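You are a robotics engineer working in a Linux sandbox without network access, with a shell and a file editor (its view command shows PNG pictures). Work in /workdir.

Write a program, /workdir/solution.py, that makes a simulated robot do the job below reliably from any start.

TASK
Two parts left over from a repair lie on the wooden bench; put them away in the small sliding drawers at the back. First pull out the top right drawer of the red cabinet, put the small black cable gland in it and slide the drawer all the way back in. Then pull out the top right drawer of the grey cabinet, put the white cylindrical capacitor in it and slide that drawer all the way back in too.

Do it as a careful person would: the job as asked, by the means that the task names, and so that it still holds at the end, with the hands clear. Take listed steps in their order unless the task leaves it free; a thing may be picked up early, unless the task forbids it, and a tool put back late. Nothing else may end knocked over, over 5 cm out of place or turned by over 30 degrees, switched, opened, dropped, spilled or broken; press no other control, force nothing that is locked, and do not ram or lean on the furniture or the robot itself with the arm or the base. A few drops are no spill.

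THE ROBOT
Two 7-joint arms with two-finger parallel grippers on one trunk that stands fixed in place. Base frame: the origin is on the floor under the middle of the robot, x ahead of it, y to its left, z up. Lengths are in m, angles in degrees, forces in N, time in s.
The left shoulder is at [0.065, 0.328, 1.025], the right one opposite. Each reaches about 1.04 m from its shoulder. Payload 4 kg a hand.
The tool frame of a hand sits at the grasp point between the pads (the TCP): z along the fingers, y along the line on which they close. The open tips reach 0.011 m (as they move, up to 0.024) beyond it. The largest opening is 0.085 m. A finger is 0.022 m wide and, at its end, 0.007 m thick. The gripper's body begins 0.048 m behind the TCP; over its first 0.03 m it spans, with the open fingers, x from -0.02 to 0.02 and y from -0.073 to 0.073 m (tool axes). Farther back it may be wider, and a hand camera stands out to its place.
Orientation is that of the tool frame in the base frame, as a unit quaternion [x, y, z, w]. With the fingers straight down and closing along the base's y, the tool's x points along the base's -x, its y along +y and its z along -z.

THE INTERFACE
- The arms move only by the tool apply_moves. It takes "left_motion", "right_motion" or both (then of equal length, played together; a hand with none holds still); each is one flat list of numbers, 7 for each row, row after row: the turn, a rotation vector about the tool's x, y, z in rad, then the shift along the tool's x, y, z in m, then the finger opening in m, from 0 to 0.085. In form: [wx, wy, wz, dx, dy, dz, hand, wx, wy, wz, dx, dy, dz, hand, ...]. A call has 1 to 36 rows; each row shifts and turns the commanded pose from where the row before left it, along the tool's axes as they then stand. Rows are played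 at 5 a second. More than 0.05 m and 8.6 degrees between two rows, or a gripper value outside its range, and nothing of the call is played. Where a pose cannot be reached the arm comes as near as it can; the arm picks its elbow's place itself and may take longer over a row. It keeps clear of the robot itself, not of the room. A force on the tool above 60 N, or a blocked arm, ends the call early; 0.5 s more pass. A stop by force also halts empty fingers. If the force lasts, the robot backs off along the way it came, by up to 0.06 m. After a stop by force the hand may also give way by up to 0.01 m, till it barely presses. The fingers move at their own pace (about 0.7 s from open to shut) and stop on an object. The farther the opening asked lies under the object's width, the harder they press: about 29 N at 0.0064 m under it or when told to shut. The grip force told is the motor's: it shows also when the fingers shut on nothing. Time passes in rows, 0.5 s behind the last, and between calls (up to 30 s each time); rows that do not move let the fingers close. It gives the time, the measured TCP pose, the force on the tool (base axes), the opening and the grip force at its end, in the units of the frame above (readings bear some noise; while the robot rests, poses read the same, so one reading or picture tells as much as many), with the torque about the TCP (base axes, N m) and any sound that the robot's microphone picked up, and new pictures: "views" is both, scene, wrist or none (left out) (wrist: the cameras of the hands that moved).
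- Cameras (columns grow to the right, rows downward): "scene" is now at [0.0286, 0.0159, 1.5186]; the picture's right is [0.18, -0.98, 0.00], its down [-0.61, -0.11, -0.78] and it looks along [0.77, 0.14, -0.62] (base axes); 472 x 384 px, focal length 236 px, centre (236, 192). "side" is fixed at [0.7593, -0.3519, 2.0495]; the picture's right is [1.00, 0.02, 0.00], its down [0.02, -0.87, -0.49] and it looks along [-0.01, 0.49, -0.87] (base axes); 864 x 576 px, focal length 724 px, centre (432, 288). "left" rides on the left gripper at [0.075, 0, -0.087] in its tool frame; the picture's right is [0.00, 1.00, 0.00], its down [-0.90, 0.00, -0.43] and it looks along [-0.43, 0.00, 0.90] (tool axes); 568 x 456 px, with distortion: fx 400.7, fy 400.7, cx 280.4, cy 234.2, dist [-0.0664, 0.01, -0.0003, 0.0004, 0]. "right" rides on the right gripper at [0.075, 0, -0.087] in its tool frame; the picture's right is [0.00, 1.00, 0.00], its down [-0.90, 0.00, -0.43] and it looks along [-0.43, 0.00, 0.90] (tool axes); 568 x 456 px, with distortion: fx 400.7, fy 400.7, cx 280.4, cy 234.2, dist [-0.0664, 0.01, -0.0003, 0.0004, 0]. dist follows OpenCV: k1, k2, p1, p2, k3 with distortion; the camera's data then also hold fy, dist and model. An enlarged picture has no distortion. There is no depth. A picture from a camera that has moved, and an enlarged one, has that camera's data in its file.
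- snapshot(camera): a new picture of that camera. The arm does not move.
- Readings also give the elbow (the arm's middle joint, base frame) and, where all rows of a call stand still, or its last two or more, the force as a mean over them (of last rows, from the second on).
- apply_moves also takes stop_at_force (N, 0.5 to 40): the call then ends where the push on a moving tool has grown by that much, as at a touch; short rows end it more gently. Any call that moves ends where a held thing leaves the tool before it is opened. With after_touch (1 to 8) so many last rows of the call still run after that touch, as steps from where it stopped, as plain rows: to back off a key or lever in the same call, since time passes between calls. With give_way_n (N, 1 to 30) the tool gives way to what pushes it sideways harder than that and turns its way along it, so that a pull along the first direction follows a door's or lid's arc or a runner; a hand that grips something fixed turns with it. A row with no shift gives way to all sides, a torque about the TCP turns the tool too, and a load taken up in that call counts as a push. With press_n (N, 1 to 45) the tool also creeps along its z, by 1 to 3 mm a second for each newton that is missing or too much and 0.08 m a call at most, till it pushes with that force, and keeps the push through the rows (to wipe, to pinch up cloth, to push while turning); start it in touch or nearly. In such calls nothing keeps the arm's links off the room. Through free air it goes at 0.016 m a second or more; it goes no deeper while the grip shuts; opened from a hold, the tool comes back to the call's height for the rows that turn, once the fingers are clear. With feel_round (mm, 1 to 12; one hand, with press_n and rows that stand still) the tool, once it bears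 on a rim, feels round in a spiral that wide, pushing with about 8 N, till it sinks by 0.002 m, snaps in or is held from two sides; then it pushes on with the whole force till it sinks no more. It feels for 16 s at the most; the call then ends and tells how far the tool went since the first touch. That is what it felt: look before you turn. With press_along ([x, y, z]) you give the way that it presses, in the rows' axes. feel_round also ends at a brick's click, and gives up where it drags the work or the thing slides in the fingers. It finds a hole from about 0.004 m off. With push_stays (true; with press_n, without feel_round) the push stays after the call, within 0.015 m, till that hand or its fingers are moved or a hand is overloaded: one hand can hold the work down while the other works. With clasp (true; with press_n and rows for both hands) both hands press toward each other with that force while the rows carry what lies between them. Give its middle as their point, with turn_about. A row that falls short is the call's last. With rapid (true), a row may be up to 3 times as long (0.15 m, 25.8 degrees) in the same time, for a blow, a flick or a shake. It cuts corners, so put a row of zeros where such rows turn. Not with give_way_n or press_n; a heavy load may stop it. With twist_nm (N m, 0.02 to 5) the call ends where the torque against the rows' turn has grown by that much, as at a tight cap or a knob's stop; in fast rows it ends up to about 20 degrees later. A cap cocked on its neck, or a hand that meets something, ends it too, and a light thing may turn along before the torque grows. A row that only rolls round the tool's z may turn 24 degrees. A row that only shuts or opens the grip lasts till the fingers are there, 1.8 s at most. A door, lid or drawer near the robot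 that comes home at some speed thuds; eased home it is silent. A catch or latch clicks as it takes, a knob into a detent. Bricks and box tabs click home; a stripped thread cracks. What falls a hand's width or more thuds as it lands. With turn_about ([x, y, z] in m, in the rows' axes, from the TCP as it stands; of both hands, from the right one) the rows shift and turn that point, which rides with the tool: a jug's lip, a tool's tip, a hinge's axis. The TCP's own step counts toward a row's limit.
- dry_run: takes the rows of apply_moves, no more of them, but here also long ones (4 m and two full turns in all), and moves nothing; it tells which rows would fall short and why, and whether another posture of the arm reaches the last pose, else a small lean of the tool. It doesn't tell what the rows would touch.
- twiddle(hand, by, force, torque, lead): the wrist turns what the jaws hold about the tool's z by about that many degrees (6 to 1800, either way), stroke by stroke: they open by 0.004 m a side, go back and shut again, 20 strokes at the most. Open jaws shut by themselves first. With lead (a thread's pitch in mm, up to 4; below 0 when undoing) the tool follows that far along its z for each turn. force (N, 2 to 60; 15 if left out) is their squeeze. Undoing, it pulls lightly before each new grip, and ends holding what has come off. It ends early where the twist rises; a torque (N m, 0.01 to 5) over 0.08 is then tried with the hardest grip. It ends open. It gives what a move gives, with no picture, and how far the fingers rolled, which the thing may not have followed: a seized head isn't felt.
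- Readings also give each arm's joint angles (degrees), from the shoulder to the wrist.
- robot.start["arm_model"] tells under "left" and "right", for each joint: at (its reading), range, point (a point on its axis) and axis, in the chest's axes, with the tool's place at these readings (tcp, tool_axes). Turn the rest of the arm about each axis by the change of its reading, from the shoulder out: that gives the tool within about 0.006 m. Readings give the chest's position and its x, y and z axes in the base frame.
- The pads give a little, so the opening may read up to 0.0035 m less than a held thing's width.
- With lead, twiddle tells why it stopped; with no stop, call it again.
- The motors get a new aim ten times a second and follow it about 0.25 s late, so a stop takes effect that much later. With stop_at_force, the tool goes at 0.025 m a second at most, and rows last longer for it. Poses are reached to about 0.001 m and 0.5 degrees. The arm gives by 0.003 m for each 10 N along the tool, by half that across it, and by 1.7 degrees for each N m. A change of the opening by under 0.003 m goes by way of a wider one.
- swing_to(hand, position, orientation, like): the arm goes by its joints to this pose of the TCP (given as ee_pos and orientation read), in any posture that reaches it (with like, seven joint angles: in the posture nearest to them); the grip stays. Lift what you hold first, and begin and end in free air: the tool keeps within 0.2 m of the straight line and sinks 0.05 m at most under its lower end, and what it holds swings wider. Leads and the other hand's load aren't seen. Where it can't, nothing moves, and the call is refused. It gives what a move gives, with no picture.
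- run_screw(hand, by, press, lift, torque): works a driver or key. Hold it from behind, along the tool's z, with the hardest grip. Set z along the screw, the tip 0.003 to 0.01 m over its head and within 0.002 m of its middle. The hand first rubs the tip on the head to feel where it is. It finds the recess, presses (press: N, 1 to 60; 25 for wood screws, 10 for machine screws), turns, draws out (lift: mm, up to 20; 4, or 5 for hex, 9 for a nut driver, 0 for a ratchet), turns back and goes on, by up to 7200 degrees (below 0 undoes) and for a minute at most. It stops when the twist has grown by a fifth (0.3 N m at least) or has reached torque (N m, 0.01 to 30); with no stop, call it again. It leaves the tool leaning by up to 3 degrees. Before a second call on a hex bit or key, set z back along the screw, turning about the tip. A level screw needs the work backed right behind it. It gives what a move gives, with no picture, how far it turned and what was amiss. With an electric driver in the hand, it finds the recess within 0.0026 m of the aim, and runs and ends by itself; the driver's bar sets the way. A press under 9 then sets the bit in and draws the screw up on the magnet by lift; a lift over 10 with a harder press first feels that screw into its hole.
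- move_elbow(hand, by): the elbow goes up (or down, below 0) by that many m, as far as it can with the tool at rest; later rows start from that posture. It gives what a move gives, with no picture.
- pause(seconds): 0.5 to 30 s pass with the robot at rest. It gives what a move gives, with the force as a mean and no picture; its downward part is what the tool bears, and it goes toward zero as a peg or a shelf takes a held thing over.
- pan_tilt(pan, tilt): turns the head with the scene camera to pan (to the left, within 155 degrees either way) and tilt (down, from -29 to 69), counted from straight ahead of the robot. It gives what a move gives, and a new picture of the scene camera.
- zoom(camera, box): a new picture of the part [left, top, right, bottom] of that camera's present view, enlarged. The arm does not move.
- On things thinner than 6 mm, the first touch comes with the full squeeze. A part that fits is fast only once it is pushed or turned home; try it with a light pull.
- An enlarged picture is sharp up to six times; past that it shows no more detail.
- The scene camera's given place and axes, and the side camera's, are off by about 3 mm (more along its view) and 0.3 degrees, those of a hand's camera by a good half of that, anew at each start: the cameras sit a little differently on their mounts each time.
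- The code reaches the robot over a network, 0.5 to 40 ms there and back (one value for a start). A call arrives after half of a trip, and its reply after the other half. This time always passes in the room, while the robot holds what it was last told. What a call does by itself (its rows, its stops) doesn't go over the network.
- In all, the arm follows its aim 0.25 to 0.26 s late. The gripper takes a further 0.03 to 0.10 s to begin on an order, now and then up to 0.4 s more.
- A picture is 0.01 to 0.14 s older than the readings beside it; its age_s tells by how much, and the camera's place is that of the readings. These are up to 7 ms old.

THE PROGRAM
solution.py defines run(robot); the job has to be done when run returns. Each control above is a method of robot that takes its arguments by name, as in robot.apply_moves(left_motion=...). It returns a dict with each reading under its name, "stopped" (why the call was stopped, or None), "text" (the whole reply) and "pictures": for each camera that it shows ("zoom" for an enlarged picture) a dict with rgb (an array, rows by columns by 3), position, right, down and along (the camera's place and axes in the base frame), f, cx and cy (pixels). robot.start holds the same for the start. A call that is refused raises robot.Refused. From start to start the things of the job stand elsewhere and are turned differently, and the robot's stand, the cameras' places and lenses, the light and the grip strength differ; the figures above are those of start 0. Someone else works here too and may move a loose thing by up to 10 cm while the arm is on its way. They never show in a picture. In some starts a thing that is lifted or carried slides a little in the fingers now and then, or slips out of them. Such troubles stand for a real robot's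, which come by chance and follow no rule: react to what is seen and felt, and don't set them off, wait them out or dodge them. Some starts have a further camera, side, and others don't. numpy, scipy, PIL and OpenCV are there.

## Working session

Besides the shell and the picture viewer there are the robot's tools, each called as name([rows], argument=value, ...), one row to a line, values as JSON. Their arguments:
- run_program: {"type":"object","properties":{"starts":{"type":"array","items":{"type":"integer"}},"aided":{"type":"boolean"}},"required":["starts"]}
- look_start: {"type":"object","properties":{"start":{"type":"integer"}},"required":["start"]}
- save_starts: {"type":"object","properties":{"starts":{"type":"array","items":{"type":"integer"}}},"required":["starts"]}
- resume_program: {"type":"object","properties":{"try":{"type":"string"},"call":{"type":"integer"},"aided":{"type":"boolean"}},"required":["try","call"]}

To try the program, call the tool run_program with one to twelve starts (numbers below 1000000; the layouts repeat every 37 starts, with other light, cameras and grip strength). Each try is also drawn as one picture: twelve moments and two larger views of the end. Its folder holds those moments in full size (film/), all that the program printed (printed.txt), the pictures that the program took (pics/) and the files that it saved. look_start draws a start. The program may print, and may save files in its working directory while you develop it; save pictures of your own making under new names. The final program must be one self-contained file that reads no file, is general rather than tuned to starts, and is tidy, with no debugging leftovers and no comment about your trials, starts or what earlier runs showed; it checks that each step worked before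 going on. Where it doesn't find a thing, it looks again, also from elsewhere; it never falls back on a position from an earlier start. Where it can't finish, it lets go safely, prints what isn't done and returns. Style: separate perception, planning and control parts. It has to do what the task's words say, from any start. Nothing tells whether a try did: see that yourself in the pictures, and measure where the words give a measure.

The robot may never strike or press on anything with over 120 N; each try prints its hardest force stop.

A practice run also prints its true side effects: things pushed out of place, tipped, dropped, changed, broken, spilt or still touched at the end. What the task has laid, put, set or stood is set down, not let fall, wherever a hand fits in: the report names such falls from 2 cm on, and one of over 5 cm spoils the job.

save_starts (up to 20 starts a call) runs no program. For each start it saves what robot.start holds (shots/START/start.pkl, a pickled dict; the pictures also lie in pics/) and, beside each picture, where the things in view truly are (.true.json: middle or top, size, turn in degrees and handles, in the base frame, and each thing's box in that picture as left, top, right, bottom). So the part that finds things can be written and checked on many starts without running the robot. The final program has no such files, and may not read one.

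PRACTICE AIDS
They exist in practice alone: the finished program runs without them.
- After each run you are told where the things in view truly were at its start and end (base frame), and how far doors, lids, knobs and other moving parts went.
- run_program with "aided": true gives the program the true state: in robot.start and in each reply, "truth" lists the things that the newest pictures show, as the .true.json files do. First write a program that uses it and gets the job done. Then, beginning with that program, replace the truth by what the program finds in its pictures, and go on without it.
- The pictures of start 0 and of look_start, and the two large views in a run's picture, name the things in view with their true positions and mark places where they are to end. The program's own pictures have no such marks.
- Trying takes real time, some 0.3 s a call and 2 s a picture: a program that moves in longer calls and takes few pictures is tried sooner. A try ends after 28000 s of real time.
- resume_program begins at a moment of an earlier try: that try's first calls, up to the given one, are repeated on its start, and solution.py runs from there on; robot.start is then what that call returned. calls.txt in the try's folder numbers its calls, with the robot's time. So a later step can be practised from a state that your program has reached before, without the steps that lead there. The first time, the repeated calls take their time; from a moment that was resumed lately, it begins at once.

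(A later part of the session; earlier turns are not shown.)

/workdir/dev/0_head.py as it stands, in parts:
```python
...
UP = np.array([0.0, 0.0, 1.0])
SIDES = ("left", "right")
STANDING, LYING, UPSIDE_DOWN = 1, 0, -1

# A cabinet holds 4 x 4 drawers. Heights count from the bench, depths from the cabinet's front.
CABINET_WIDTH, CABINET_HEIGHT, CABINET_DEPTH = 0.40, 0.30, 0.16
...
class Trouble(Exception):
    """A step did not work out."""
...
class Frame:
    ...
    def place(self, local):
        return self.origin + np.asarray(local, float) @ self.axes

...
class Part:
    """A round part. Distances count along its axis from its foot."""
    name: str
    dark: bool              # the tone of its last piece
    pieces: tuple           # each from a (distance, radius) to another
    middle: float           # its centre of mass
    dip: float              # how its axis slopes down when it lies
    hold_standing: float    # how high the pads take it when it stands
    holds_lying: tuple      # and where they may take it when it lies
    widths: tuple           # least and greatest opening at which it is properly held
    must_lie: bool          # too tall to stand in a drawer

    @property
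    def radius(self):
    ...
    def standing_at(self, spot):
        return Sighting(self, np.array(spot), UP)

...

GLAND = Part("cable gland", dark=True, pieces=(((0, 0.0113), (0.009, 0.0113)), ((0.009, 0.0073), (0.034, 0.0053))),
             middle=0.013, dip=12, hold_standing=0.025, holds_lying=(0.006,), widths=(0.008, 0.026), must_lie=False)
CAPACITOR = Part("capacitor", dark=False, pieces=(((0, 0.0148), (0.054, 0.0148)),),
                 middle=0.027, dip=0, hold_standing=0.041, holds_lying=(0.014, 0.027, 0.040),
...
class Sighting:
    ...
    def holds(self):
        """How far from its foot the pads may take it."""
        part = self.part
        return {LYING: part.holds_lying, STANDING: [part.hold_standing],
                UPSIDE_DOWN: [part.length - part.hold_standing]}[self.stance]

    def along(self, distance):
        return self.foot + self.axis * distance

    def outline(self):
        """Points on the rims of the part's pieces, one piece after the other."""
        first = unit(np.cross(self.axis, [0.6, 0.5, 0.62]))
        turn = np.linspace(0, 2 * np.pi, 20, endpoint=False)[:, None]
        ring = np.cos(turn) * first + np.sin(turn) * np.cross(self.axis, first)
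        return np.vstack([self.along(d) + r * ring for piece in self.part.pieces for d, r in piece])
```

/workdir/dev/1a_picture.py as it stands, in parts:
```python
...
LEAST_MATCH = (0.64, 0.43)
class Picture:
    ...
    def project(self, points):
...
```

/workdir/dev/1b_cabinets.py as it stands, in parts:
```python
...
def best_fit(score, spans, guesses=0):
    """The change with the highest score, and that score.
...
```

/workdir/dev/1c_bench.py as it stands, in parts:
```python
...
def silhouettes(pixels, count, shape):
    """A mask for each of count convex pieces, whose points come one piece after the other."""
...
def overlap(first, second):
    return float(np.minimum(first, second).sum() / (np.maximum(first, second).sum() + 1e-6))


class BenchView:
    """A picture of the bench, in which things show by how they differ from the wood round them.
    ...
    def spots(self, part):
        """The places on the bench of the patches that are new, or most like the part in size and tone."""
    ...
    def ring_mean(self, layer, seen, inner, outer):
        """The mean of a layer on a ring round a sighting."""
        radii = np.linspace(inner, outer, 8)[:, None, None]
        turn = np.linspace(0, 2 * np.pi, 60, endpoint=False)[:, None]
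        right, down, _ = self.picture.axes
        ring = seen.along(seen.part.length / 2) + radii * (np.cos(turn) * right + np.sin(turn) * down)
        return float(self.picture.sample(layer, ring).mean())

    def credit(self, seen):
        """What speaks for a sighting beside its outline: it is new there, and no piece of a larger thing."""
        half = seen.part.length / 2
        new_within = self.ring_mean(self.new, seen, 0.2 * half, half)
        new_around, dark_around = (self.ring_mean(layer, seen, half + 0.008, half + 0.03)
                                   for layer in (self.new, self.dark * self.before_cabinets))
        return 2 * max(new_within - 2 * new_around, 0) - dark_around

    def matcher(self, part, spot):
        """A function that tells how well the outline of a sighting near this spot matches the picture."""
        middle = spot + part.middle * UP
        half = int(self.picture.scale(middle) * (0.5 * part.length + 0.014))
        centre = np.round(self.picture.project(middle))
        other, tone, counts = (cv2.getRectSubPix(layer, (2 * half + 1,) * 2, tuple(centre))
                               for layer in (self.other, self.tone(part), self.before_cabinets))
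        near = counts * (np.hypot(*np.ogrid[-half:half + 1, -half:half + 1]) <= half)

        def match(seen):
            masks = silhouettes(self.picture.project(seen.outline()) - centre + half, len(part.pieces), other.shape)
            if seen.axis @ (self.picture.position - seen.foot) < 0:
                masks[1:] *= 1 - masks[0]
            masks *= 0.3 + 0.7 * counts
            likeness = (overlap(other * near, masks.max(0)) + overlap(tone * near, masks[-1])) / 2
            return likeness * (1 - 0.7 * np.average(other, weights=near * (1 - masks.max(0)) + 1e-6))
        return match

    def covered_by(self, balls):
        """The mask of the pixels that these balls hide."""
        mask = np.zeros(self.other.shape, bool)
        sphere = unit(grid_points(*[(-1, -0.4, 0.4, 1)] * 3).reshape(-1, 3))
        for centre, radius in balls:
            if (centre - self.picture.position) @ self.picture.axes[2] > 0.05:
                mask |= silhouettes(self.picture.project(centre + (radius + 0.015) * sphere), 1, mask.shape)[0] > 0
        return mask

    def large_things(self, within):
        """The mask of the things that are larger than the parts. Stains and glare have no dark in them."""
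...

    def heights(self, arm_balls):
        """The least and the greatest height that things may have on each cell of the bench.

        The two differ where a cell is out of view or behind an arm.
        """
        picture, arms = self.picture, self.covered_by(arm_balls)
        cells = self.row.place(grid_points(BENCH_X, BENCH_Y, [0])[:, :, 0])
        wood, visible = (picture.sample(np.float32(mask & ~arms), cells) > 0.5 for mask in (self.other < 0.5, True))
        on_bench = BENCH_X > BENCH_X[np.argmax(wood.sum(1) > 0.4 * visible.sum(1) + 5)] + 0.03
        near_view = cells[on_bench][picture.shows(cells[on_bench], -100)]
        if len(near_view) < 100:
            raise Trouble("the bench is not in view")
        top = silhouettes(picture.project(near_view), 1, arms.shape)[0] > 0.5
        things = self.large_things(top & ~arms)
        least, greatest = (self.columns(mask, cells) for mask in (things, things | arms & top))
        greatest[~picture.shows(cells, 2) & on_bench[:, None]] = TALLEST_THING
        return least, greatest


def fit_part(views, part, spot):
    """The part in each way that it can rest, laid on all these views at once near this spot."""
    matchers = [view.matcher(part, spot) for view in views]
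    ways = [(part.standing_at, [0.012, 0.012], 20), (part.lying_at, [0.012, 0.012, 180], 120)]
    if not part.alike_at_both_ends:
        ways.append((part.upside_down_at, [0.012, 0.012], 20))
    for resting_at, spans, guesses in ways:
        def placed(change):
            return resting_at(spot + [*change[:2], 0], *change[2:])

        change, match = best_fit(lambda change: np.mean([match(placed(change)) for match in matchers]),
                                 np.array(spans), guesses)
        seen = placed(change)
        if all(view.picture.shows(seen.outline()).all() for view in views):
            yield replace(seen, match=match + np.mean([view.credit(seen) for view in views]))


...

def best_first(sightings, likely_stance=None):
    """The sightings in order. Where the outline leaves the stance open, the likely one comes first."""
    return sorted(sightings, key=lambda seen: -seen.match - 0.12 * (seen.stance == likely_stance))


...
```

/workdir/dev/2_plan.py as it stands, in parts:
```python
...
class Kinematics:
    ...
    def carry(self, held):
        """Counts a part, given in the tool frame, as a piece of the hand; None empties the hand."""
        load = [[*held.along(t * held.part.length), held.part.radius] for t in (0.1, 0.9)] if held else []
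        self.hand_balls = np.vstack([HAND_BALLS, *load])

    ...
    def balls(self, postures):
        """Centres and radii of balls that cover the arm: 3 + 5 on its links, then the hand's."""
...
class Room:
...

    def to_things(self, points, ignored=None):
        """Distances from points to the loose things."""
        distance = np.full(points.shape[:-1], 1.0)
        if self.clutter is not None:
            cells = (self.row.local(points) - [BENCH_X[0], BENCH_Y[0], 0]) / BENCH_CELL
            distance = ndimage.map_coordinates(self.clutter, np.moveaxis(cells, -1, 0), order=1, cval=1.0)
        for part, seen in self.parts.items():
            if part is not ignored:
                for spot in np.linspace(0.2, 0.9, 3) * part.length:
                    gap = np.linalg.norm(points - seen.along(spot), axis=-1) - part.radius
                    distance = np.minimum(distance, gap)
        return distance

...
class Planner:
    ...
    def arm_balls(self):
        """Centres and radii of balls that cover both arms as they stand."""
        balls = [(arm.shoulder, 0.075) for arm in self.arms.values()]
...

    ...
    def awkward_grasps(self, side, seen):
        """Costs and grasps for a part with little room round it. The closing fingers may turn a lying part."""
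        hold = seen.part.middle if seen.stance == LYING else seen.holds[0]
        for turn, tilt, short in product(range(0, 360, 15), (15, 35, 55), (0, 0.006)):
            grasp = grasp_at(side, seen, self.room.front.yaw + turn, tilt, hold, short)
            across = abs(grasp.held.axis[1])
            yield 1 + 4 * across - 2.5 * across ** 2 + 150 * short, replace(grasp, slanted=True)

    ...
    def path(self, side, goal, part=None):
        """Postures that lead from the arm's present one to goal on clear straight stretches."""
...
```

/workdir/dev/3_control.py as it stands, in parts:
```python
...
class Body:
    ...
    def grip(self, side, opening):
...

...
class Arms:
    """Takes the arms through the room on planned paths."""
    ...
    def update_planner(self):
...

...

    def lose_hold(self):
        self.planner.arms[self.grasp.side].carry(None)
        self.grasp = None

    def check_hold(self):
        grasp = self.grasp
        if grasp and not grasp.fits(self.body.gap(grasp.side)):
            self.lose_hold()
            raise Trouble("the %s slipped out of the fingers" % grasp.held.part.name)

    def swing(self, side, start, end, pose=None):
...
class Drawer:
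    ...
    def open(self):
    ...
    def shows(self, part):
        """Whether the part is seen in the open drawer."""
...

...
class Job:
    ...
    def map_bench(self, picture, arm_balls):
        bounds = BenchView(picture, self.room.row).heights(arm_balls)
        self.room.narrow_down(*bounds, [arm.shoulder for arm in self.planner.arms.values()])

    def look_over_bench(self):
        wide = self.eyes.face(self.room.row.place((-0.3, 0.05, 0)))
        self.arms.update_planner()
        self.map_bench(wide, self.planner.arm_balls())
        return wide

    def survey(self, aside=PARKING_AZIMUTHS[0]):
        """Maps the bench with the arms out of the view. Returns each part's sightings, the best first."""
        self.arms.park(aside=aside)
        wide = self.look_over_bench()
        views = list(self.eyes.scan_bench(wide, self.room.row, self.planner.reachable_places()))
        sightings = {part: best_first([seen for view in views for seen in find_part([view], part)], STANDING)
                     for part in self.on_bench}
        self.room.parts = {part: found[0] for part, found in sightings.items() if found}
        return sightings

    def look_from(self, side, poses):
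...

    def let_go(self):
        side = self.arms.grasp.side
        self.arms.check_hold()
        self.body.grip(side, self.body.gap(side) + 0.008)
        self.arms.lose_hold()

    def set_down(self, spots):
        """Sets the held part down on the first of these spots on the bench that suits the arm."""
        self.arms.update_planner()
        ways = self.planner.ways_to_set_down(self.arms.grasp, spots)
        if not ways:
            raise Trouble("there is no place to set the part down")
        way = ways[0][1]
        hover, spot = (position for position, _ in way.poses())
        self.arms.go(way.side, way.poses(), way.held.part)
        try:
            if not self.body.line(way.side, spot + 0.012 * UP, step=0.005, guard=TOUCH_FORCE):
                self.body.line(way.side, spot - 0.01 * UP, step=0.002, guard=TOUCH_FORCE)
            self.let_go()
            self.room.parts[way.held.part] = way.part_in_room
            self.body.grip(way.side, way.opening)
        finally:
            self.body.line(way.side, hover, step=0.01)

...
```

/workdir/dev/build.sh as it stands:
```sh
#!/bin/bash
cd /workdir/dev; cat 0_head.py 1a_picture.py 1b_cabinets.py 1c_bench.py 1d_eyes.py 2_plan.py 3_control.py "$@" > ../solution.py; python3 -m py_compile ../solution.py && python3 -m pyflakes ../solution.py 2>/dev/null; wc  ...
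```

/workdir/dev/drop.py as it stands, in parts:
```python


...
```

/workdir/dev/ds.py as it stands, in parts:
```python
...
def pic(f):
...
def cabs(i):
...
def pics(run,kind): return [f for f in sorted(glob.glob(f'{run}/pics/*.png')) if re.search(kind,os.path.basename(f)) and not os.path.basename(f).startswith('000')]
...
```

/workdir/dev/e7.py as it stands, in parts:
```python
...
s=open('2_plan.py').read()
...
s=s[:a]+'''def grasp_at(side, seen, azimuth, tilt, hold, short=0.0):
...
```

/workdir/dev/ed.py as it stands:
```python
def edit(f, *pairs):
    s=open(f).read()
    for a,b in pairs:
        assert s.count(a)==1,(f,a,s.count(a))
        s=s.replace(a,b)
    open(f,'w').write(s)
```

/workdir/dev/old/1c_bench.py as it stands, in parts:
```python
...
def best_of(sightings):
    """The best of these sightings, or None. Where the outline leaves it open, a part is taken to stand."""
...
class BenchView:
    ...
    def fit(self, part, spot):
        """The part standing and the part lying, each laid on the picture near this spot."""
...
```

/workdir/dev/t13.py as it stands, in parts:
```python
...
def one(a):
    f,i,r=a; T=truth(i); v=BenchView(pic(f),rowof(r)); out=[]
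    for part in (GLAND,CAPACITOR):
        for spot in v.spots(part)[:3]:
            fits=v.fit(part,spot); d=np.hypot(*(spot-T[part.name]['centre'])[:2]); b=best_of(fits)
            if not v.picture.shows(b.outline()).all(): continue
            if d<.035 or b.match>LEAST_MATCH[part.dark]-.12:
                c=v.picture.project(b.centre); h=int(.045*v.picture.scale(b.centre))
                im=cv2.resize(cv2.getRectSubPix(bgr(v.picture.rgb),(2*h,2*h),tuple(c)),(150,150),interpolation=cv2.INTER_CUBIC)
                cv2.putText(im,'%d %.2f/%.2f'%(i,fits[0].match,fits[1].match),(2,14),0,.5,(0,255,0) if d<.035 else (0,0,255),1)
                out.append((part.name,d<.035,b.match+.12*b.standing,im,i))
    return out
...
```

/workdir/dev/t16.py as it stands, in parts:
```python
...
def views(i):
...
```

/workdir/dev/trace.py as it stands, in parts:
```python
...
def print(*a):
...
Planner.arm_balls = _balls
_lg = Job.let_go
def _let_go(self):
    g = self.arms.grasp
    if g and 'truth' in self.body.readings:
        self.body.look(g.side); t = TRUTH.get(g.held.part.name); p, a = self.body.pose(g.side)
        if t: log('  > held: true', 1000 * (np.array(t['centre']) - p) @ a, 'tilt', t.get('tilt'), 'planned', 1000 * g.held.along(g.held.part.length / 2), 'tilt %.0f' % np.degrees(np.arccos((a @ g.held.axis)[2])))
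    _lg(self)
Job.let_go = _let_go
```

View /tmp/s.png

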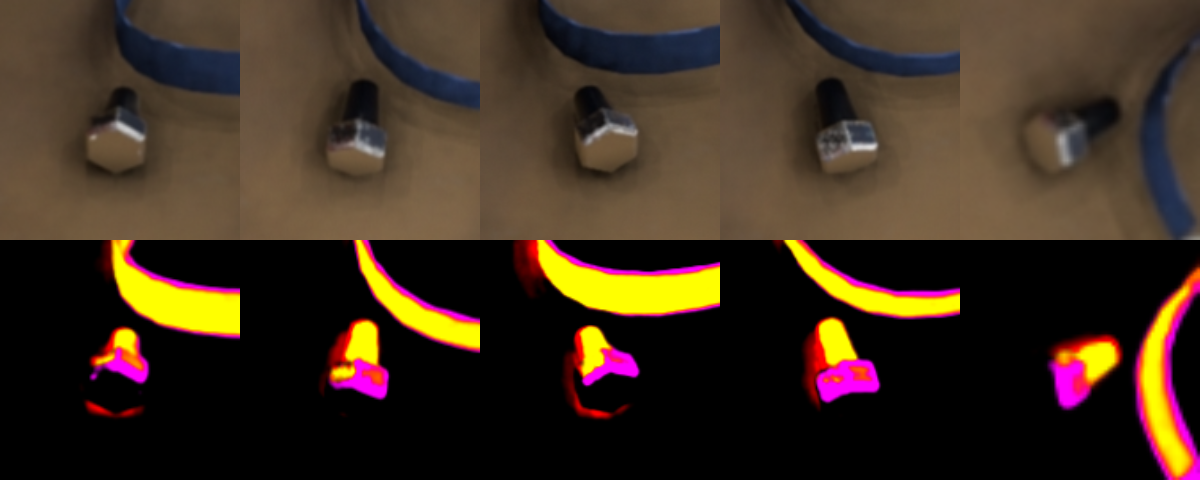

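```bash
cd /workdir/dev; cat > t23.py <<'E'
from t13 import *
import t13
S=[('014_start8',(0.411,-0.759,0.859),0,[('095','097'),('165','167'),('126',),('132',)]),
   ('013_start4',(0.518,-0.597,0.867),-1,[('121',)]),('013_start11',(0.892,-0.143,0.859),0,[('124',),('129',),('124','129')]),
   ('013_start13',(0.89,-0.028,0.859),0,[('233',),('223',)]),('013_start14',(0.621,-0.08,0.859),0,[('170',),('175',),('303',),('158',)]),
   ('013_start10',(0.63,0.046,0.859),0,[('199',)]),('014_start18',(0.593,0.669,0.867),1,[('140','142'),('173','175')])]
def auto(run,c,st,lo,hi):
    out=[]
    for f in pics('../data/'+run,'left|right'):
        p=pic(f); k=os.path.basename(f)[:3]
        if lo<int(k)<hi and p.shows(np.array(c),60) and np.linalg.norm(p.position-c)<.3: out.append((k,))
    S.append((run,c,st,out[:3]))
auto('014_start15',(0.461,0.375,0.859),0,80,130); auto('014_start15',(0.368,0.47,0.867),1,30,70); auto('014_start18',(0.551,0.302,0.859),0,80,125); auto('014_start19',(0.623,0.358,0.859),0,150,200);auto('014_start19',(0.356,0.419,0.867),1,85,130); auto('014_start8',(0.4,-0.25,0.867),1,30,70)
def new_matcher(self, part, spot):
    middle = spot + part.middle * UP
    scale=self.picture.scale(middle)
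    half = int(scale * (0.5 * part.length + 0.018))
    centre = np.round(self.picture.project(middle))
    other, tone, counts = (cv2.getRectSubPix(layer, (2 * half + 1,) * 2, tuple(centre)) for layer in (self.other, self.tone(part), self.before_cabinets))
    rim=cv2.getStructuringElement(cv2.MORPH_ELLIPSE,(int(2*RIM*scale)|1,)*2)
    def match(seen):
        px=self.picture.project(seen.outline()) - centre + half
        masks = silhouettes(px, len(part.pieces), other.shape)
        whole=masks.max(0); near=counts*cv2.dilate(whole,rim)
        if seen.axis @ (self.picture.position - seen.foot) < 0 and part.dark:
            masks[1:] *= 1 - masks[0]
            face=silhouettes(px[:20],1,other.shape)[0]*FACE
            masks*=1-face*(1-other)
        masks *= 0.3 + 0.7 * counts
        likeness = (overlap(other * near, masks.max(0)) + overlap(tone * near, masks[-1])) / 2
        return likeness * (1 - 0.7 * np.average(other, weights=near * (1 - whole) + 1e-6))
    return match
old=BenchView.matcher
def one(a):
    global RIM,FACE
    run,c,st,ks=a; c=np.array(c); front=cabs(int(run.split('start')[1]))['red']
    V=[BenchView(pic(glob.glob(f'../data/{run}/pics/{k}_*t.png')[0]),front) for k in ks]; out=''
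    for m,RIM,FACE in ((old,0,0),(new_matcher,.006,0),(new_matcher,.006,1),(new_matcher,.009,.8)):
        BenchView.matcher=m; F={s.stance:(s.match-np.mean([v.credit(s) for v in V]),1000*np.hypot(*(s.along(.017)-c)[:2])) for s in fit_part(V,GLAND,np.r_[c[:2]+.004,.85])}
        out+=' | %.2f vs %.2f e%2.0f'%(F[st][0],max(v[0] for k,v in F.items() if k!=st),F[st][1])
    return '%-12s %2d %-8s'%(run,st,'+'.join(ks))+out
print('\n'.join(Pool(2).map(one,[(r,c,st,k) for r,c,st,K in S for k in K])))
E
time python3 t23.py
```

```text
014_start8    0 095+097  | 0.34 vs 0.34 e 8 | 0.49 vs 0.43 e 2 | 0.65 vs 0.43 e 2 | 0.57 vs 0.41 e 3
014_start8    0 165+167  | 0.34 vs 0.34 e18 | 0.52 vs 0.40 e 2 | 0.64 vs 0.40 e 2 | 0.58 vs 0.38 e 2
014_start8    0 126      | 0.47 vs 0.50 e 4 | 0.55 vs 0.60 e 4 | 0.67 vs 0.60 e 4 | 0.60 vs 0.56 e 5
014_start8    0 132      | 0.58 vs 0.48 e 8 | 0.50 vs 0.40 e 5 | 0.50 vs 0.40 e 5 | 0.48 vs 0.36 e 6
013_start4   -1 121      | 0.46 vs 0.43 e 1 | 0.44 vs 0.40 e 1 | 0.45 vs 0.40 e 1 | 0.45 vs 0.42 e 1
013_start11   0 124      | 0.29 vs 0.29 e 3 | 0.29 vs 0.28 e 3 | 0.38 vs 0.31 e 3 | 0.36 vs 0.29 e 3
013_start11   0 129      | 0.34 vs 0.36 e 7 | 0.33 vs 0.34 e 6 | 0.45 vs 0.34 e 2 | 0.42 vs 0.35 e 1
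013_start11   0 124+129  | 0.30 vs 0.32 e 3 | 0.29 vs 0.31 e 3 | 0.38 vs 0.31 e 1 | 0.36 vs 0.32 e 1
013_start13   0 233      | 0.51 vs 0.47 e 2 | 0.50 vs 0.46 e 3 | 0.61 vs 0.46 e 2 | 0.58 vs 0.47 e 2
013_start13   0 223      | 0.65 vs 0.44 e 1 | 0.62 vs 0.45 e 1 | 0.65 vs 0.45 e 1 | 0.67 vs 0.44 e 1
013_start14   0 170      | 0.72 vs 0.62 e 0 | 0.71 vs 0.54 e 1 | 0.77 vs 0.54 e 1 | 0.76 vs 0.57 e 1
013_start14   0 175      | 0.68 vs 0.47 e 1 | 0.67 vs 0.44 e 0 | 0.69 vs 0.44 e 1 | 0.70 vs 0.43 e 1
013_start14   0 303      | 0.55 vs 0.35 e 2 | 0.50 vs 0.35 e 2 | 0.52 vs 0.35 e 3 | 0.54 vs 0.34 e 2
013_start14   0 158      | 0.63 vs 0.42 e 4 | 0.60 vs 0.42 e 3 | 0.63 vs 0.42 e 3 | 0.64 vs 0.41 e 3
013_start10   0 199      | 0.68 vs 0.41 e 2 | 0.65 vs 0.41 e 2 | 0.65 vs 0.41 e 2 | 0.67 vs 0.39 e 2
014_start18   1 140+142  | 0.56 vs 0.41 e 2 | 0.55 vs 0.41 e 2 | 0.55 vs 0.49 e 2 | 0.56 vs 0.48 e 2
014_start18   1 173+175  | 0.60 vs 0.43 e 2 | 0.58 vs 0.42 e 2 | 0.58 vs 0.53 e 2 | 0.59 vs 0.51 e 2
014_start15   0 098      | 0.73 vs 0.52 e 1 | 0.70 vs 0.49 e 1 | 0.70 vs 0.49 e 1 | 0.72 vs 0.50 e 1
014_start15   0 100      | 0.82 vs 0.52 e 1 | 0.78 vs 0.52 e 1 | 0.78 vs 0.52 e 1 | 0.80 vs 0.50 e 1
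014_start15   0 105      | 0.77 vs 0.66 e 1 | 0.76 vs 0.59 e 1 | 0.84 vs 0.59 e 1 | 0.83 vs 0.63 e 1
014_start15   1 060      | 0.80 vs 0.42 e 0 | 0.80 vs 0.39 e 0 | 0.80 vs 0.49 e 0 | 0.80 vs 0.46 e 0
014_start18   0 096      | 0.52 vs 0.36 e 1 | 0.50 vs 0.37 e 1 | 0.63 vs 0.37 e 1 | 0.61 vs 0.36 e 1
014_start18   0 098      | 0.71 vs 0.56 e 3 | 0.68 vs 0.50 e 3 | 0.72 vs 0.50 e 3 | 0.73 vs 0.51 e 3
014_start18   0 102      | 0.68 vs 0.60 e 2 | 0.65 vs 0.54 e 2 | 0.71 vs 0.54 e 2 | 0.71 vs 0.57 e 2
014_start19   1 098      | 0.59 vs 0.54 e 1 | 0.58 vs 0.52 e 1 | 0.58 vs 0.60 e 1 | 0.59 vs 0.59 e 1
014_start19   1 100      | 0.80 vs 0.48 e 1 | 0.79 vs 0.45 e 1 | 0.79 vs 0.49 e 1 | 0.79 vs 0.50 e 1
014_start19   1 105      | 0.79 vs 0.42 e 1 | 0.78 vs 0.39 e 1 | 0.78 vs 0.49 e 1 | 0.79 vs 0.45 e 1
014_start8    1 056      | 0.72 vs 0.45 e 1 | 0.72 vs 0.42 e 1 | 0.72 vs 0.47 e 1 | 0.72 vs 0.47 e 1
real	2m27.051s
user	4m10.662s
sys	0m1.500s
```

```bash
cd /workdir/dev; cat > e8.py <<'E'
from ed import edit
s=open('1c_bench.py').read()
a=s.index('    def credit('); b=s.index('    def covered_by')
s=s[:a]+'''    def credit(self, seen):
        """What counts beside the outline: dark all round marks a piece of a larger thing; new shade, a part."""
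        half = seen.part.length / 2
        new_within = self.ring_mean(self.new, seen, 0.2 * half, half)
        new_around, dark_around = (self.ring_mean(layer, seen, half + 0.008, half + 0.03)
                                   for layer in (self.new, self.dark * self.before_cabinets))
        return 2 * seen.part.dark * max(new_within - 2 * new_around, 0) - dark_around

    def matcher(self, part, spot, margin):
        """A function that tells how well a sighting near this spot, and a margin round it, match the picture."""
        middle = spot + part.middle * UP
        scale, centre = self.picture.scale(middle), np.round(self.picture.project(middle))
        half = int(scale * (0.5 * part.length + 0.018))
        other, tone, counts = (cv2.getRectSubPix(layer, (2 * half + 1,) * 2, tuple(centre))
                               for layer in (self.other, self.tone(part), self.before_cabinets))
        disc = cv2.getStructuringElement(cv2.MORPH_ELLIPSE, (int(2 * margin * scale) | 1,) * 2)

        def match(seen):
            rims = self.picture.project(seen.outline()) - centre + half
            masks = silhouettes(rims, len(part.pieces), other.shape)
            whole = masks.max(0)
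            near = counts * cv2.dilate(whole, disc)
            if part.shiny_foot and seen.axis @ (self.picture.position - seen.foot) < 0:
                masks[1:] *= 1 - masks[0]
                masks *= 1 - (1 - other) * silhouettes(rims[:RIM_POINTS], 1, other.shape)
            masks *= 0.3 + 0.7 * counts
            likeness = (overlap(other * near, masks.max(0)) + overlap(tone * near, masks[-1])) / 2
            return likeness * (1 - 0.7 * np.average(other, weights=near * (1 - whole) + 1e-6))
        return match

'''+s[b:]
a=s.index('def fit_part('); b=s.index('def best_first')
s=s[:a]+'''def fit_part(views, part, spot, margin):
    """The part in each way that it can rest, laid on all these views at once near this spot."""
    matchers = [view.matcher(part, spot, margin) for view in views]
    ways = [(part.standing_at, [0.012, 0.012], 20), (part.lying_at, [0.012, 0.012, 180], 120)]
    if not part.alike_at_both_ends:
        ways.append((part.upside_down_at, [0.012, 0.012], 20))
    for resting_at, spans, guesses in ways:
        def placed(change):
            return resting_at(spot + [*change[:2], 0], *change[2:])

        change, match = best_fit(lambda change: np.mean([match(placed(change)) for match in matchers]),
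                                 np.array(spans), guesses)
        if all(view.picture.shows(placed(change).outline()).all() for view in views):
            yield replace(placed(change), match=match)


def find_part(views, part, expected=None):
    """The sightings of the part that suit all these views. Where it is expected, less is asked of it."""
    least = LEAST_MATCH[part.dark]
    fits = [replace(seen, match=seen.match + np.mean([view.credit(seen) for view in views]))
            for spot in views[0].spots(part) for seen in fit_part(views, part, spot, 0.012)]
    found = [seen for seen in fits if seen.match > least]
    if expected:
        spot = np.append(expected.centre[:2], views[0].level)
        found += [seen for seen in fit_part(views, part, spot, 0.006) if seen.match > 0.8 * least]
    return found


'''+s[b:]
s=s.replace('''    def heights(self, arm_balls):
        """The least and the greatest height that things may have on each cell of the bench.
''','''    def heights(self, arm_balls, part_balls):
        """The least and the greatest height that things other than the parts may have on each cell of the bench.
''').replace("things = self.large_things(top & ~arms)","things = self.large_things(top & ~arms & ~self.covered_by(part_balls))")
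open('1c_bench.py','w').write(s)
edit('0_head.py',
('''    dark: bool              # the tone of its last piece
''','''    dark: bool              # the tone of its last piece
    shiny_foot: bool        # its end face mirrors the wood
'''),
('''GLAND = Part("cable gland", dark=True, pieces=(((0, 0.0113), (0.009, 0.0113)), ((0.009, 0.0073), (0.034, 0.0053))),
''','''GLAND = Part("cable gland", dark=True, shiny_foot=True,
             pieces=(((0, 0.0113), (0.009, 0.0113)), ((0.009, 0.0073), (0.034, 0.0053))),
'''),
('widths=(0.008, 0.026)','widths=(0.008, 0.028)'),
('dark=False, pieces','dark=False, shiny_foot=False, pieces'),
('np.linspace(0, 2 * np.pi, 20, endpoint=False)','np.linspace(0, 2 * np.pi, RIM_POINTS, endpoint=False)'),
('STANDING, LYING, UPSIDE_DOWN = 1, 0, -1\n','STANDING, LYING, UPSIDE_DOWN = 1, 0, -1\nRIM_POINTS = 20\n'),
('''    def outline(self):
''','''    def balls(self):
        """Centres and radii of balls that cover the part."""
        return [(self.along(share * self.part.length), self.part.radius) for share in (0.15, 0.5, 0.9)]

    def outline(self):
'''))
edit('2_plan.py',
('''        load = [[*held.along(t * held.part.length), held.part.radius] for t in (0.1, 0.9)] if held else []
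''','''        load = [[*centre, radius] for centre, radius in held.balls()] if held else []
'''),
('''        for part, seen in self.parts.items():
            if part is not ignored:
                for spot in np.linspace(0.2, 0.9, 3) * part.length:
                    gap = np.linalg.norm(points - seen.along(spot), axis=-1) - part.radius
                    distance = np.minimum(distance, gap)
''','''        for centre, radius in self.part_balls(ignored):
            distance = np.minimum(distance, np.linalg.norm(points - centre, axis=-1) - radius)
'''),
('''    def to_things(self''','''    def part_balls(self, ignored=None):
        return [ball for part, seen in self.parts.items() if part is not ignored for ball in seen.balls()]

    def to_things(self'''),
('''        hold = seen.part.middle if seen.stance == LYING else seen.holds[0]
        for turn, tilt, short in product(range(0, 360, 15), (15, 35, 55), (0, 0.006)):
''','''        holds = {LYING: [seen.part.middle], STANDING: [*seen.holds, 0.010], UPSIDE_DOWN: seen.holds}[seen.stance]
        for turn, tilt, hold, short in product(range(0, 360, 15), (15, 35, 55), holds, (0, 0.006)):
'''),
('''            yield 1 + 4 * across - 2.5 * across ** 2 + 150 * short, replace''','''            yield 1 + 4 * across - 2.5 * across ** 2 + holds.index(hold) + 150 * short, replace'''))
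edit('3_control.py',
('.heights(arm_balls)','.heights(arm_balls, self.room.part_balls())'),
('''        if grasp and not grasp.fits(self.body.gap(grasp.side)):
            self.lose_hold()
''','''        if grasp and not grasp.fits(self.body.gap(grasp.side)):
            self.lose_hold()
            self.body.grip(grasp.side, grasp.opening)
'''),
('''    def look_over_bench(self):
        wide = self.eyes.face(self.room.row.place((-0.3, 0.05, 0)))
        self.arms.update_planner()
        self.map_bench(wide, self.planner.arm_balls())
        return wide
''','''    def face_bench(self):
        """The head's view of the bench, with the places of the arms in it."""
        self.arms.update_planner()
        return self.eyes.face(self.room.row.place((-0.3, 0.05, 0))), self.planner.arm_balls()
'''),
('''        wide = self.look_over_bench()
''','''        wide, arm_balls = self.face_bench()
'''),
('''        self.room.parts = {part: found[0] for part, found in sightings.items() if found}
''','''        self.room.parts = {part: found[0] for part, found in sightings.items() if found}
        self.map_bench(wide, arm_balls)
'''),
("                self.look_over_bench()\n","                self.map_bench(*self.face_bench())\n"))
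edit('t13.py',("fits=v.fit(part,spot); d=np.hypot(*(spot-T[part.name]['centre'])[:2]); b=best_of(fits)\n            if not v.picture.shows(b.outline()).all(): continue",
"fits=[replace(s,match=s.match+v.credit(s)) for s in fit_part([v],part,spot,float(os.environ.get('M',.012)))]; d=np.hypot(*(spot-T[part.name]['centre'])[:2])\n            if len(fits)<2: continue\n            b=best_first(fits,1)[0]"),("b.match+.12*b.standing","b.match+.12*(b.stance==1)"))
E
python3 e8.py; ./build.sh trace.py drop.py; time python3 t13.py ../data/011_* ../data/013_* ../data/014_start{8,15,16,18,19}
```

```text
1728 ../solution.py
cable gland True 11:0.59 6:0.60 4:0.61 10:0.64 19:0.65 15:0.66 13:0.66 3:0.67 14:0.70 5:0.71 9:0.73 7:0.73 8:0.73 17:0.76 1:0.76 16:0.77 18:0.79 12:0.81
cable gland False 13:0.56 9:0.54 17:0.53 17:0.53 9:0.52 14:0.52 14:0.52 4:0.50 7:0.49 6:0.49 4:0.49 13:0.49 5:0.48 5:0.48 3:0.48 10:0.48 12:0.47 10:0.47 15:0.46 3:0.45 7:0.44 18:0.44 12:0.44 1:0.36 1:0.35 19:0.34 11:0.34
capacitor True 15:0.94 8:0.97 14:1.00 13:1.01 4:1.01 7:1.02 10:1.02 11:1.02 19:1.04 18:1.04 9:1.04 6:1.04 1:1.05 3:1.05 16:1.05 12:1.06 5:1.06 17:1.08
capacitor False 5:0.73 18:0.64 18:0.55 16:0.54
real	6m32.917s
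user	11m47.610s
sys	0m3.131s
```

```bash
cd /workdir/dev; cat > e9.py <<'E'
from ed import edit
edit('1c_bench.py',
('''        disc = cv2.getStructuringElement(cv2.MORPH_ELLIPSE, (int(2 * margin * scale) | 1,) * 2)
''',''),
("near = counts * cv2.dilate(whole, disc)","near = counts * (cv2.distanceTransform(np.uint8(whole < 0.5), cv2.DIST_L2, 3) < margin * scale)"))
edit('3_control.py',
('''    def lose_hold(self):
        self.planner.arms[self.grasp.side].carry(None)
        self.grasp = None
''','''    def ease_grip(self):
        """Opens the fingers a little; the hand then counts as empty."""
        side, self.grasp = self.grasp.side, None
        self.planner.arms[side].carry(None)
        self.body.grip(side, self.body.gap(side) + 0.008)
'''),
('''            self.lose_hold()
            self.body.grip(grasp.side, grasp.opening)
            raise Trouble("the %s slipped out of the fingers" % grasp.held.part.name)
''','''            self.ease_grip()
            raise Trouble("the %s slipped out of the fingers" % grasp.held.part.name)

    def let_go(self):
        self.check_hold()
        self.ease_grip()
'''),
('''    def let_go(self):
        side = self.arms.grasp.side
        self.arms.check_hold()
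        self.body.grip(side, self.body.gap(side) + 0.008)
        self.arms.lose_hold()

''',''),
('''            self.let_go()
            self.room''','''            self.arms.let_go()
            self.room'''),
('''            self.let_go()
        finally''','''            self.arms.let_go()
        finally'''))
edit('trace.py',("_lg = Job.let_go","_lg = Arms.let_go"),("g = self.arms.grasp\n","g = self.grasp\n"),("Job.let_go = _let_go","Arms.let_go = _let_go"))
E
python3 e9.py; ./build.sh trace.py drop.py; cat > t24.py <<'E'
from t13 import *
import time
r='../data/014_start8'; c=np.array([0.411,-0.759,0.859]); front=cabs(8)['red']
for pair in (('095','097'),('165','167'),('056',),('132',)):
    t=time.time(); V=[BenchView(pic(f'{r}/pics/{k}_right.png'),front) for k in pair]
    F=best_first(find_part(V,GLAND,GLAND.standing_at(c+.008))); print(pair,[(s.stance,round(float(s.match),2),s.centre) for s in F[:3]],round(time.time()-t,1))
E
python3 t24.py
```

```text
1726 ../solution.py
('095', '097') [(0, 0.65, array([ 0.4126, -0.753 ,  0.8597])), (1, 0.43, array([ 0.4106, -0.7586,  0.863 ]))] 10.3
('165', '167') [(0, 0.64, array([ 0.4127, -0.7535,  0.8597])), (1, 0.39, array([ 0.4119, -0.7626,  0.863 ]))] 11.8
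('056',) [(1, 0.72, array([ 0.3997, -0.2489,  0.863 ])), (0, 0.49, array([ 0.4001, -0.2522,  0.8597])), (-1, 0.47, array([ 0.4007, -0.2493,  0.871 ]))] 5.1
('132',) [(0, 0.53, array([ 0.407 , -0.7574,  0.8597])), (1, 0.38, array([ 0.4003, -0.7637,  0.863 ]))] 3.9
```

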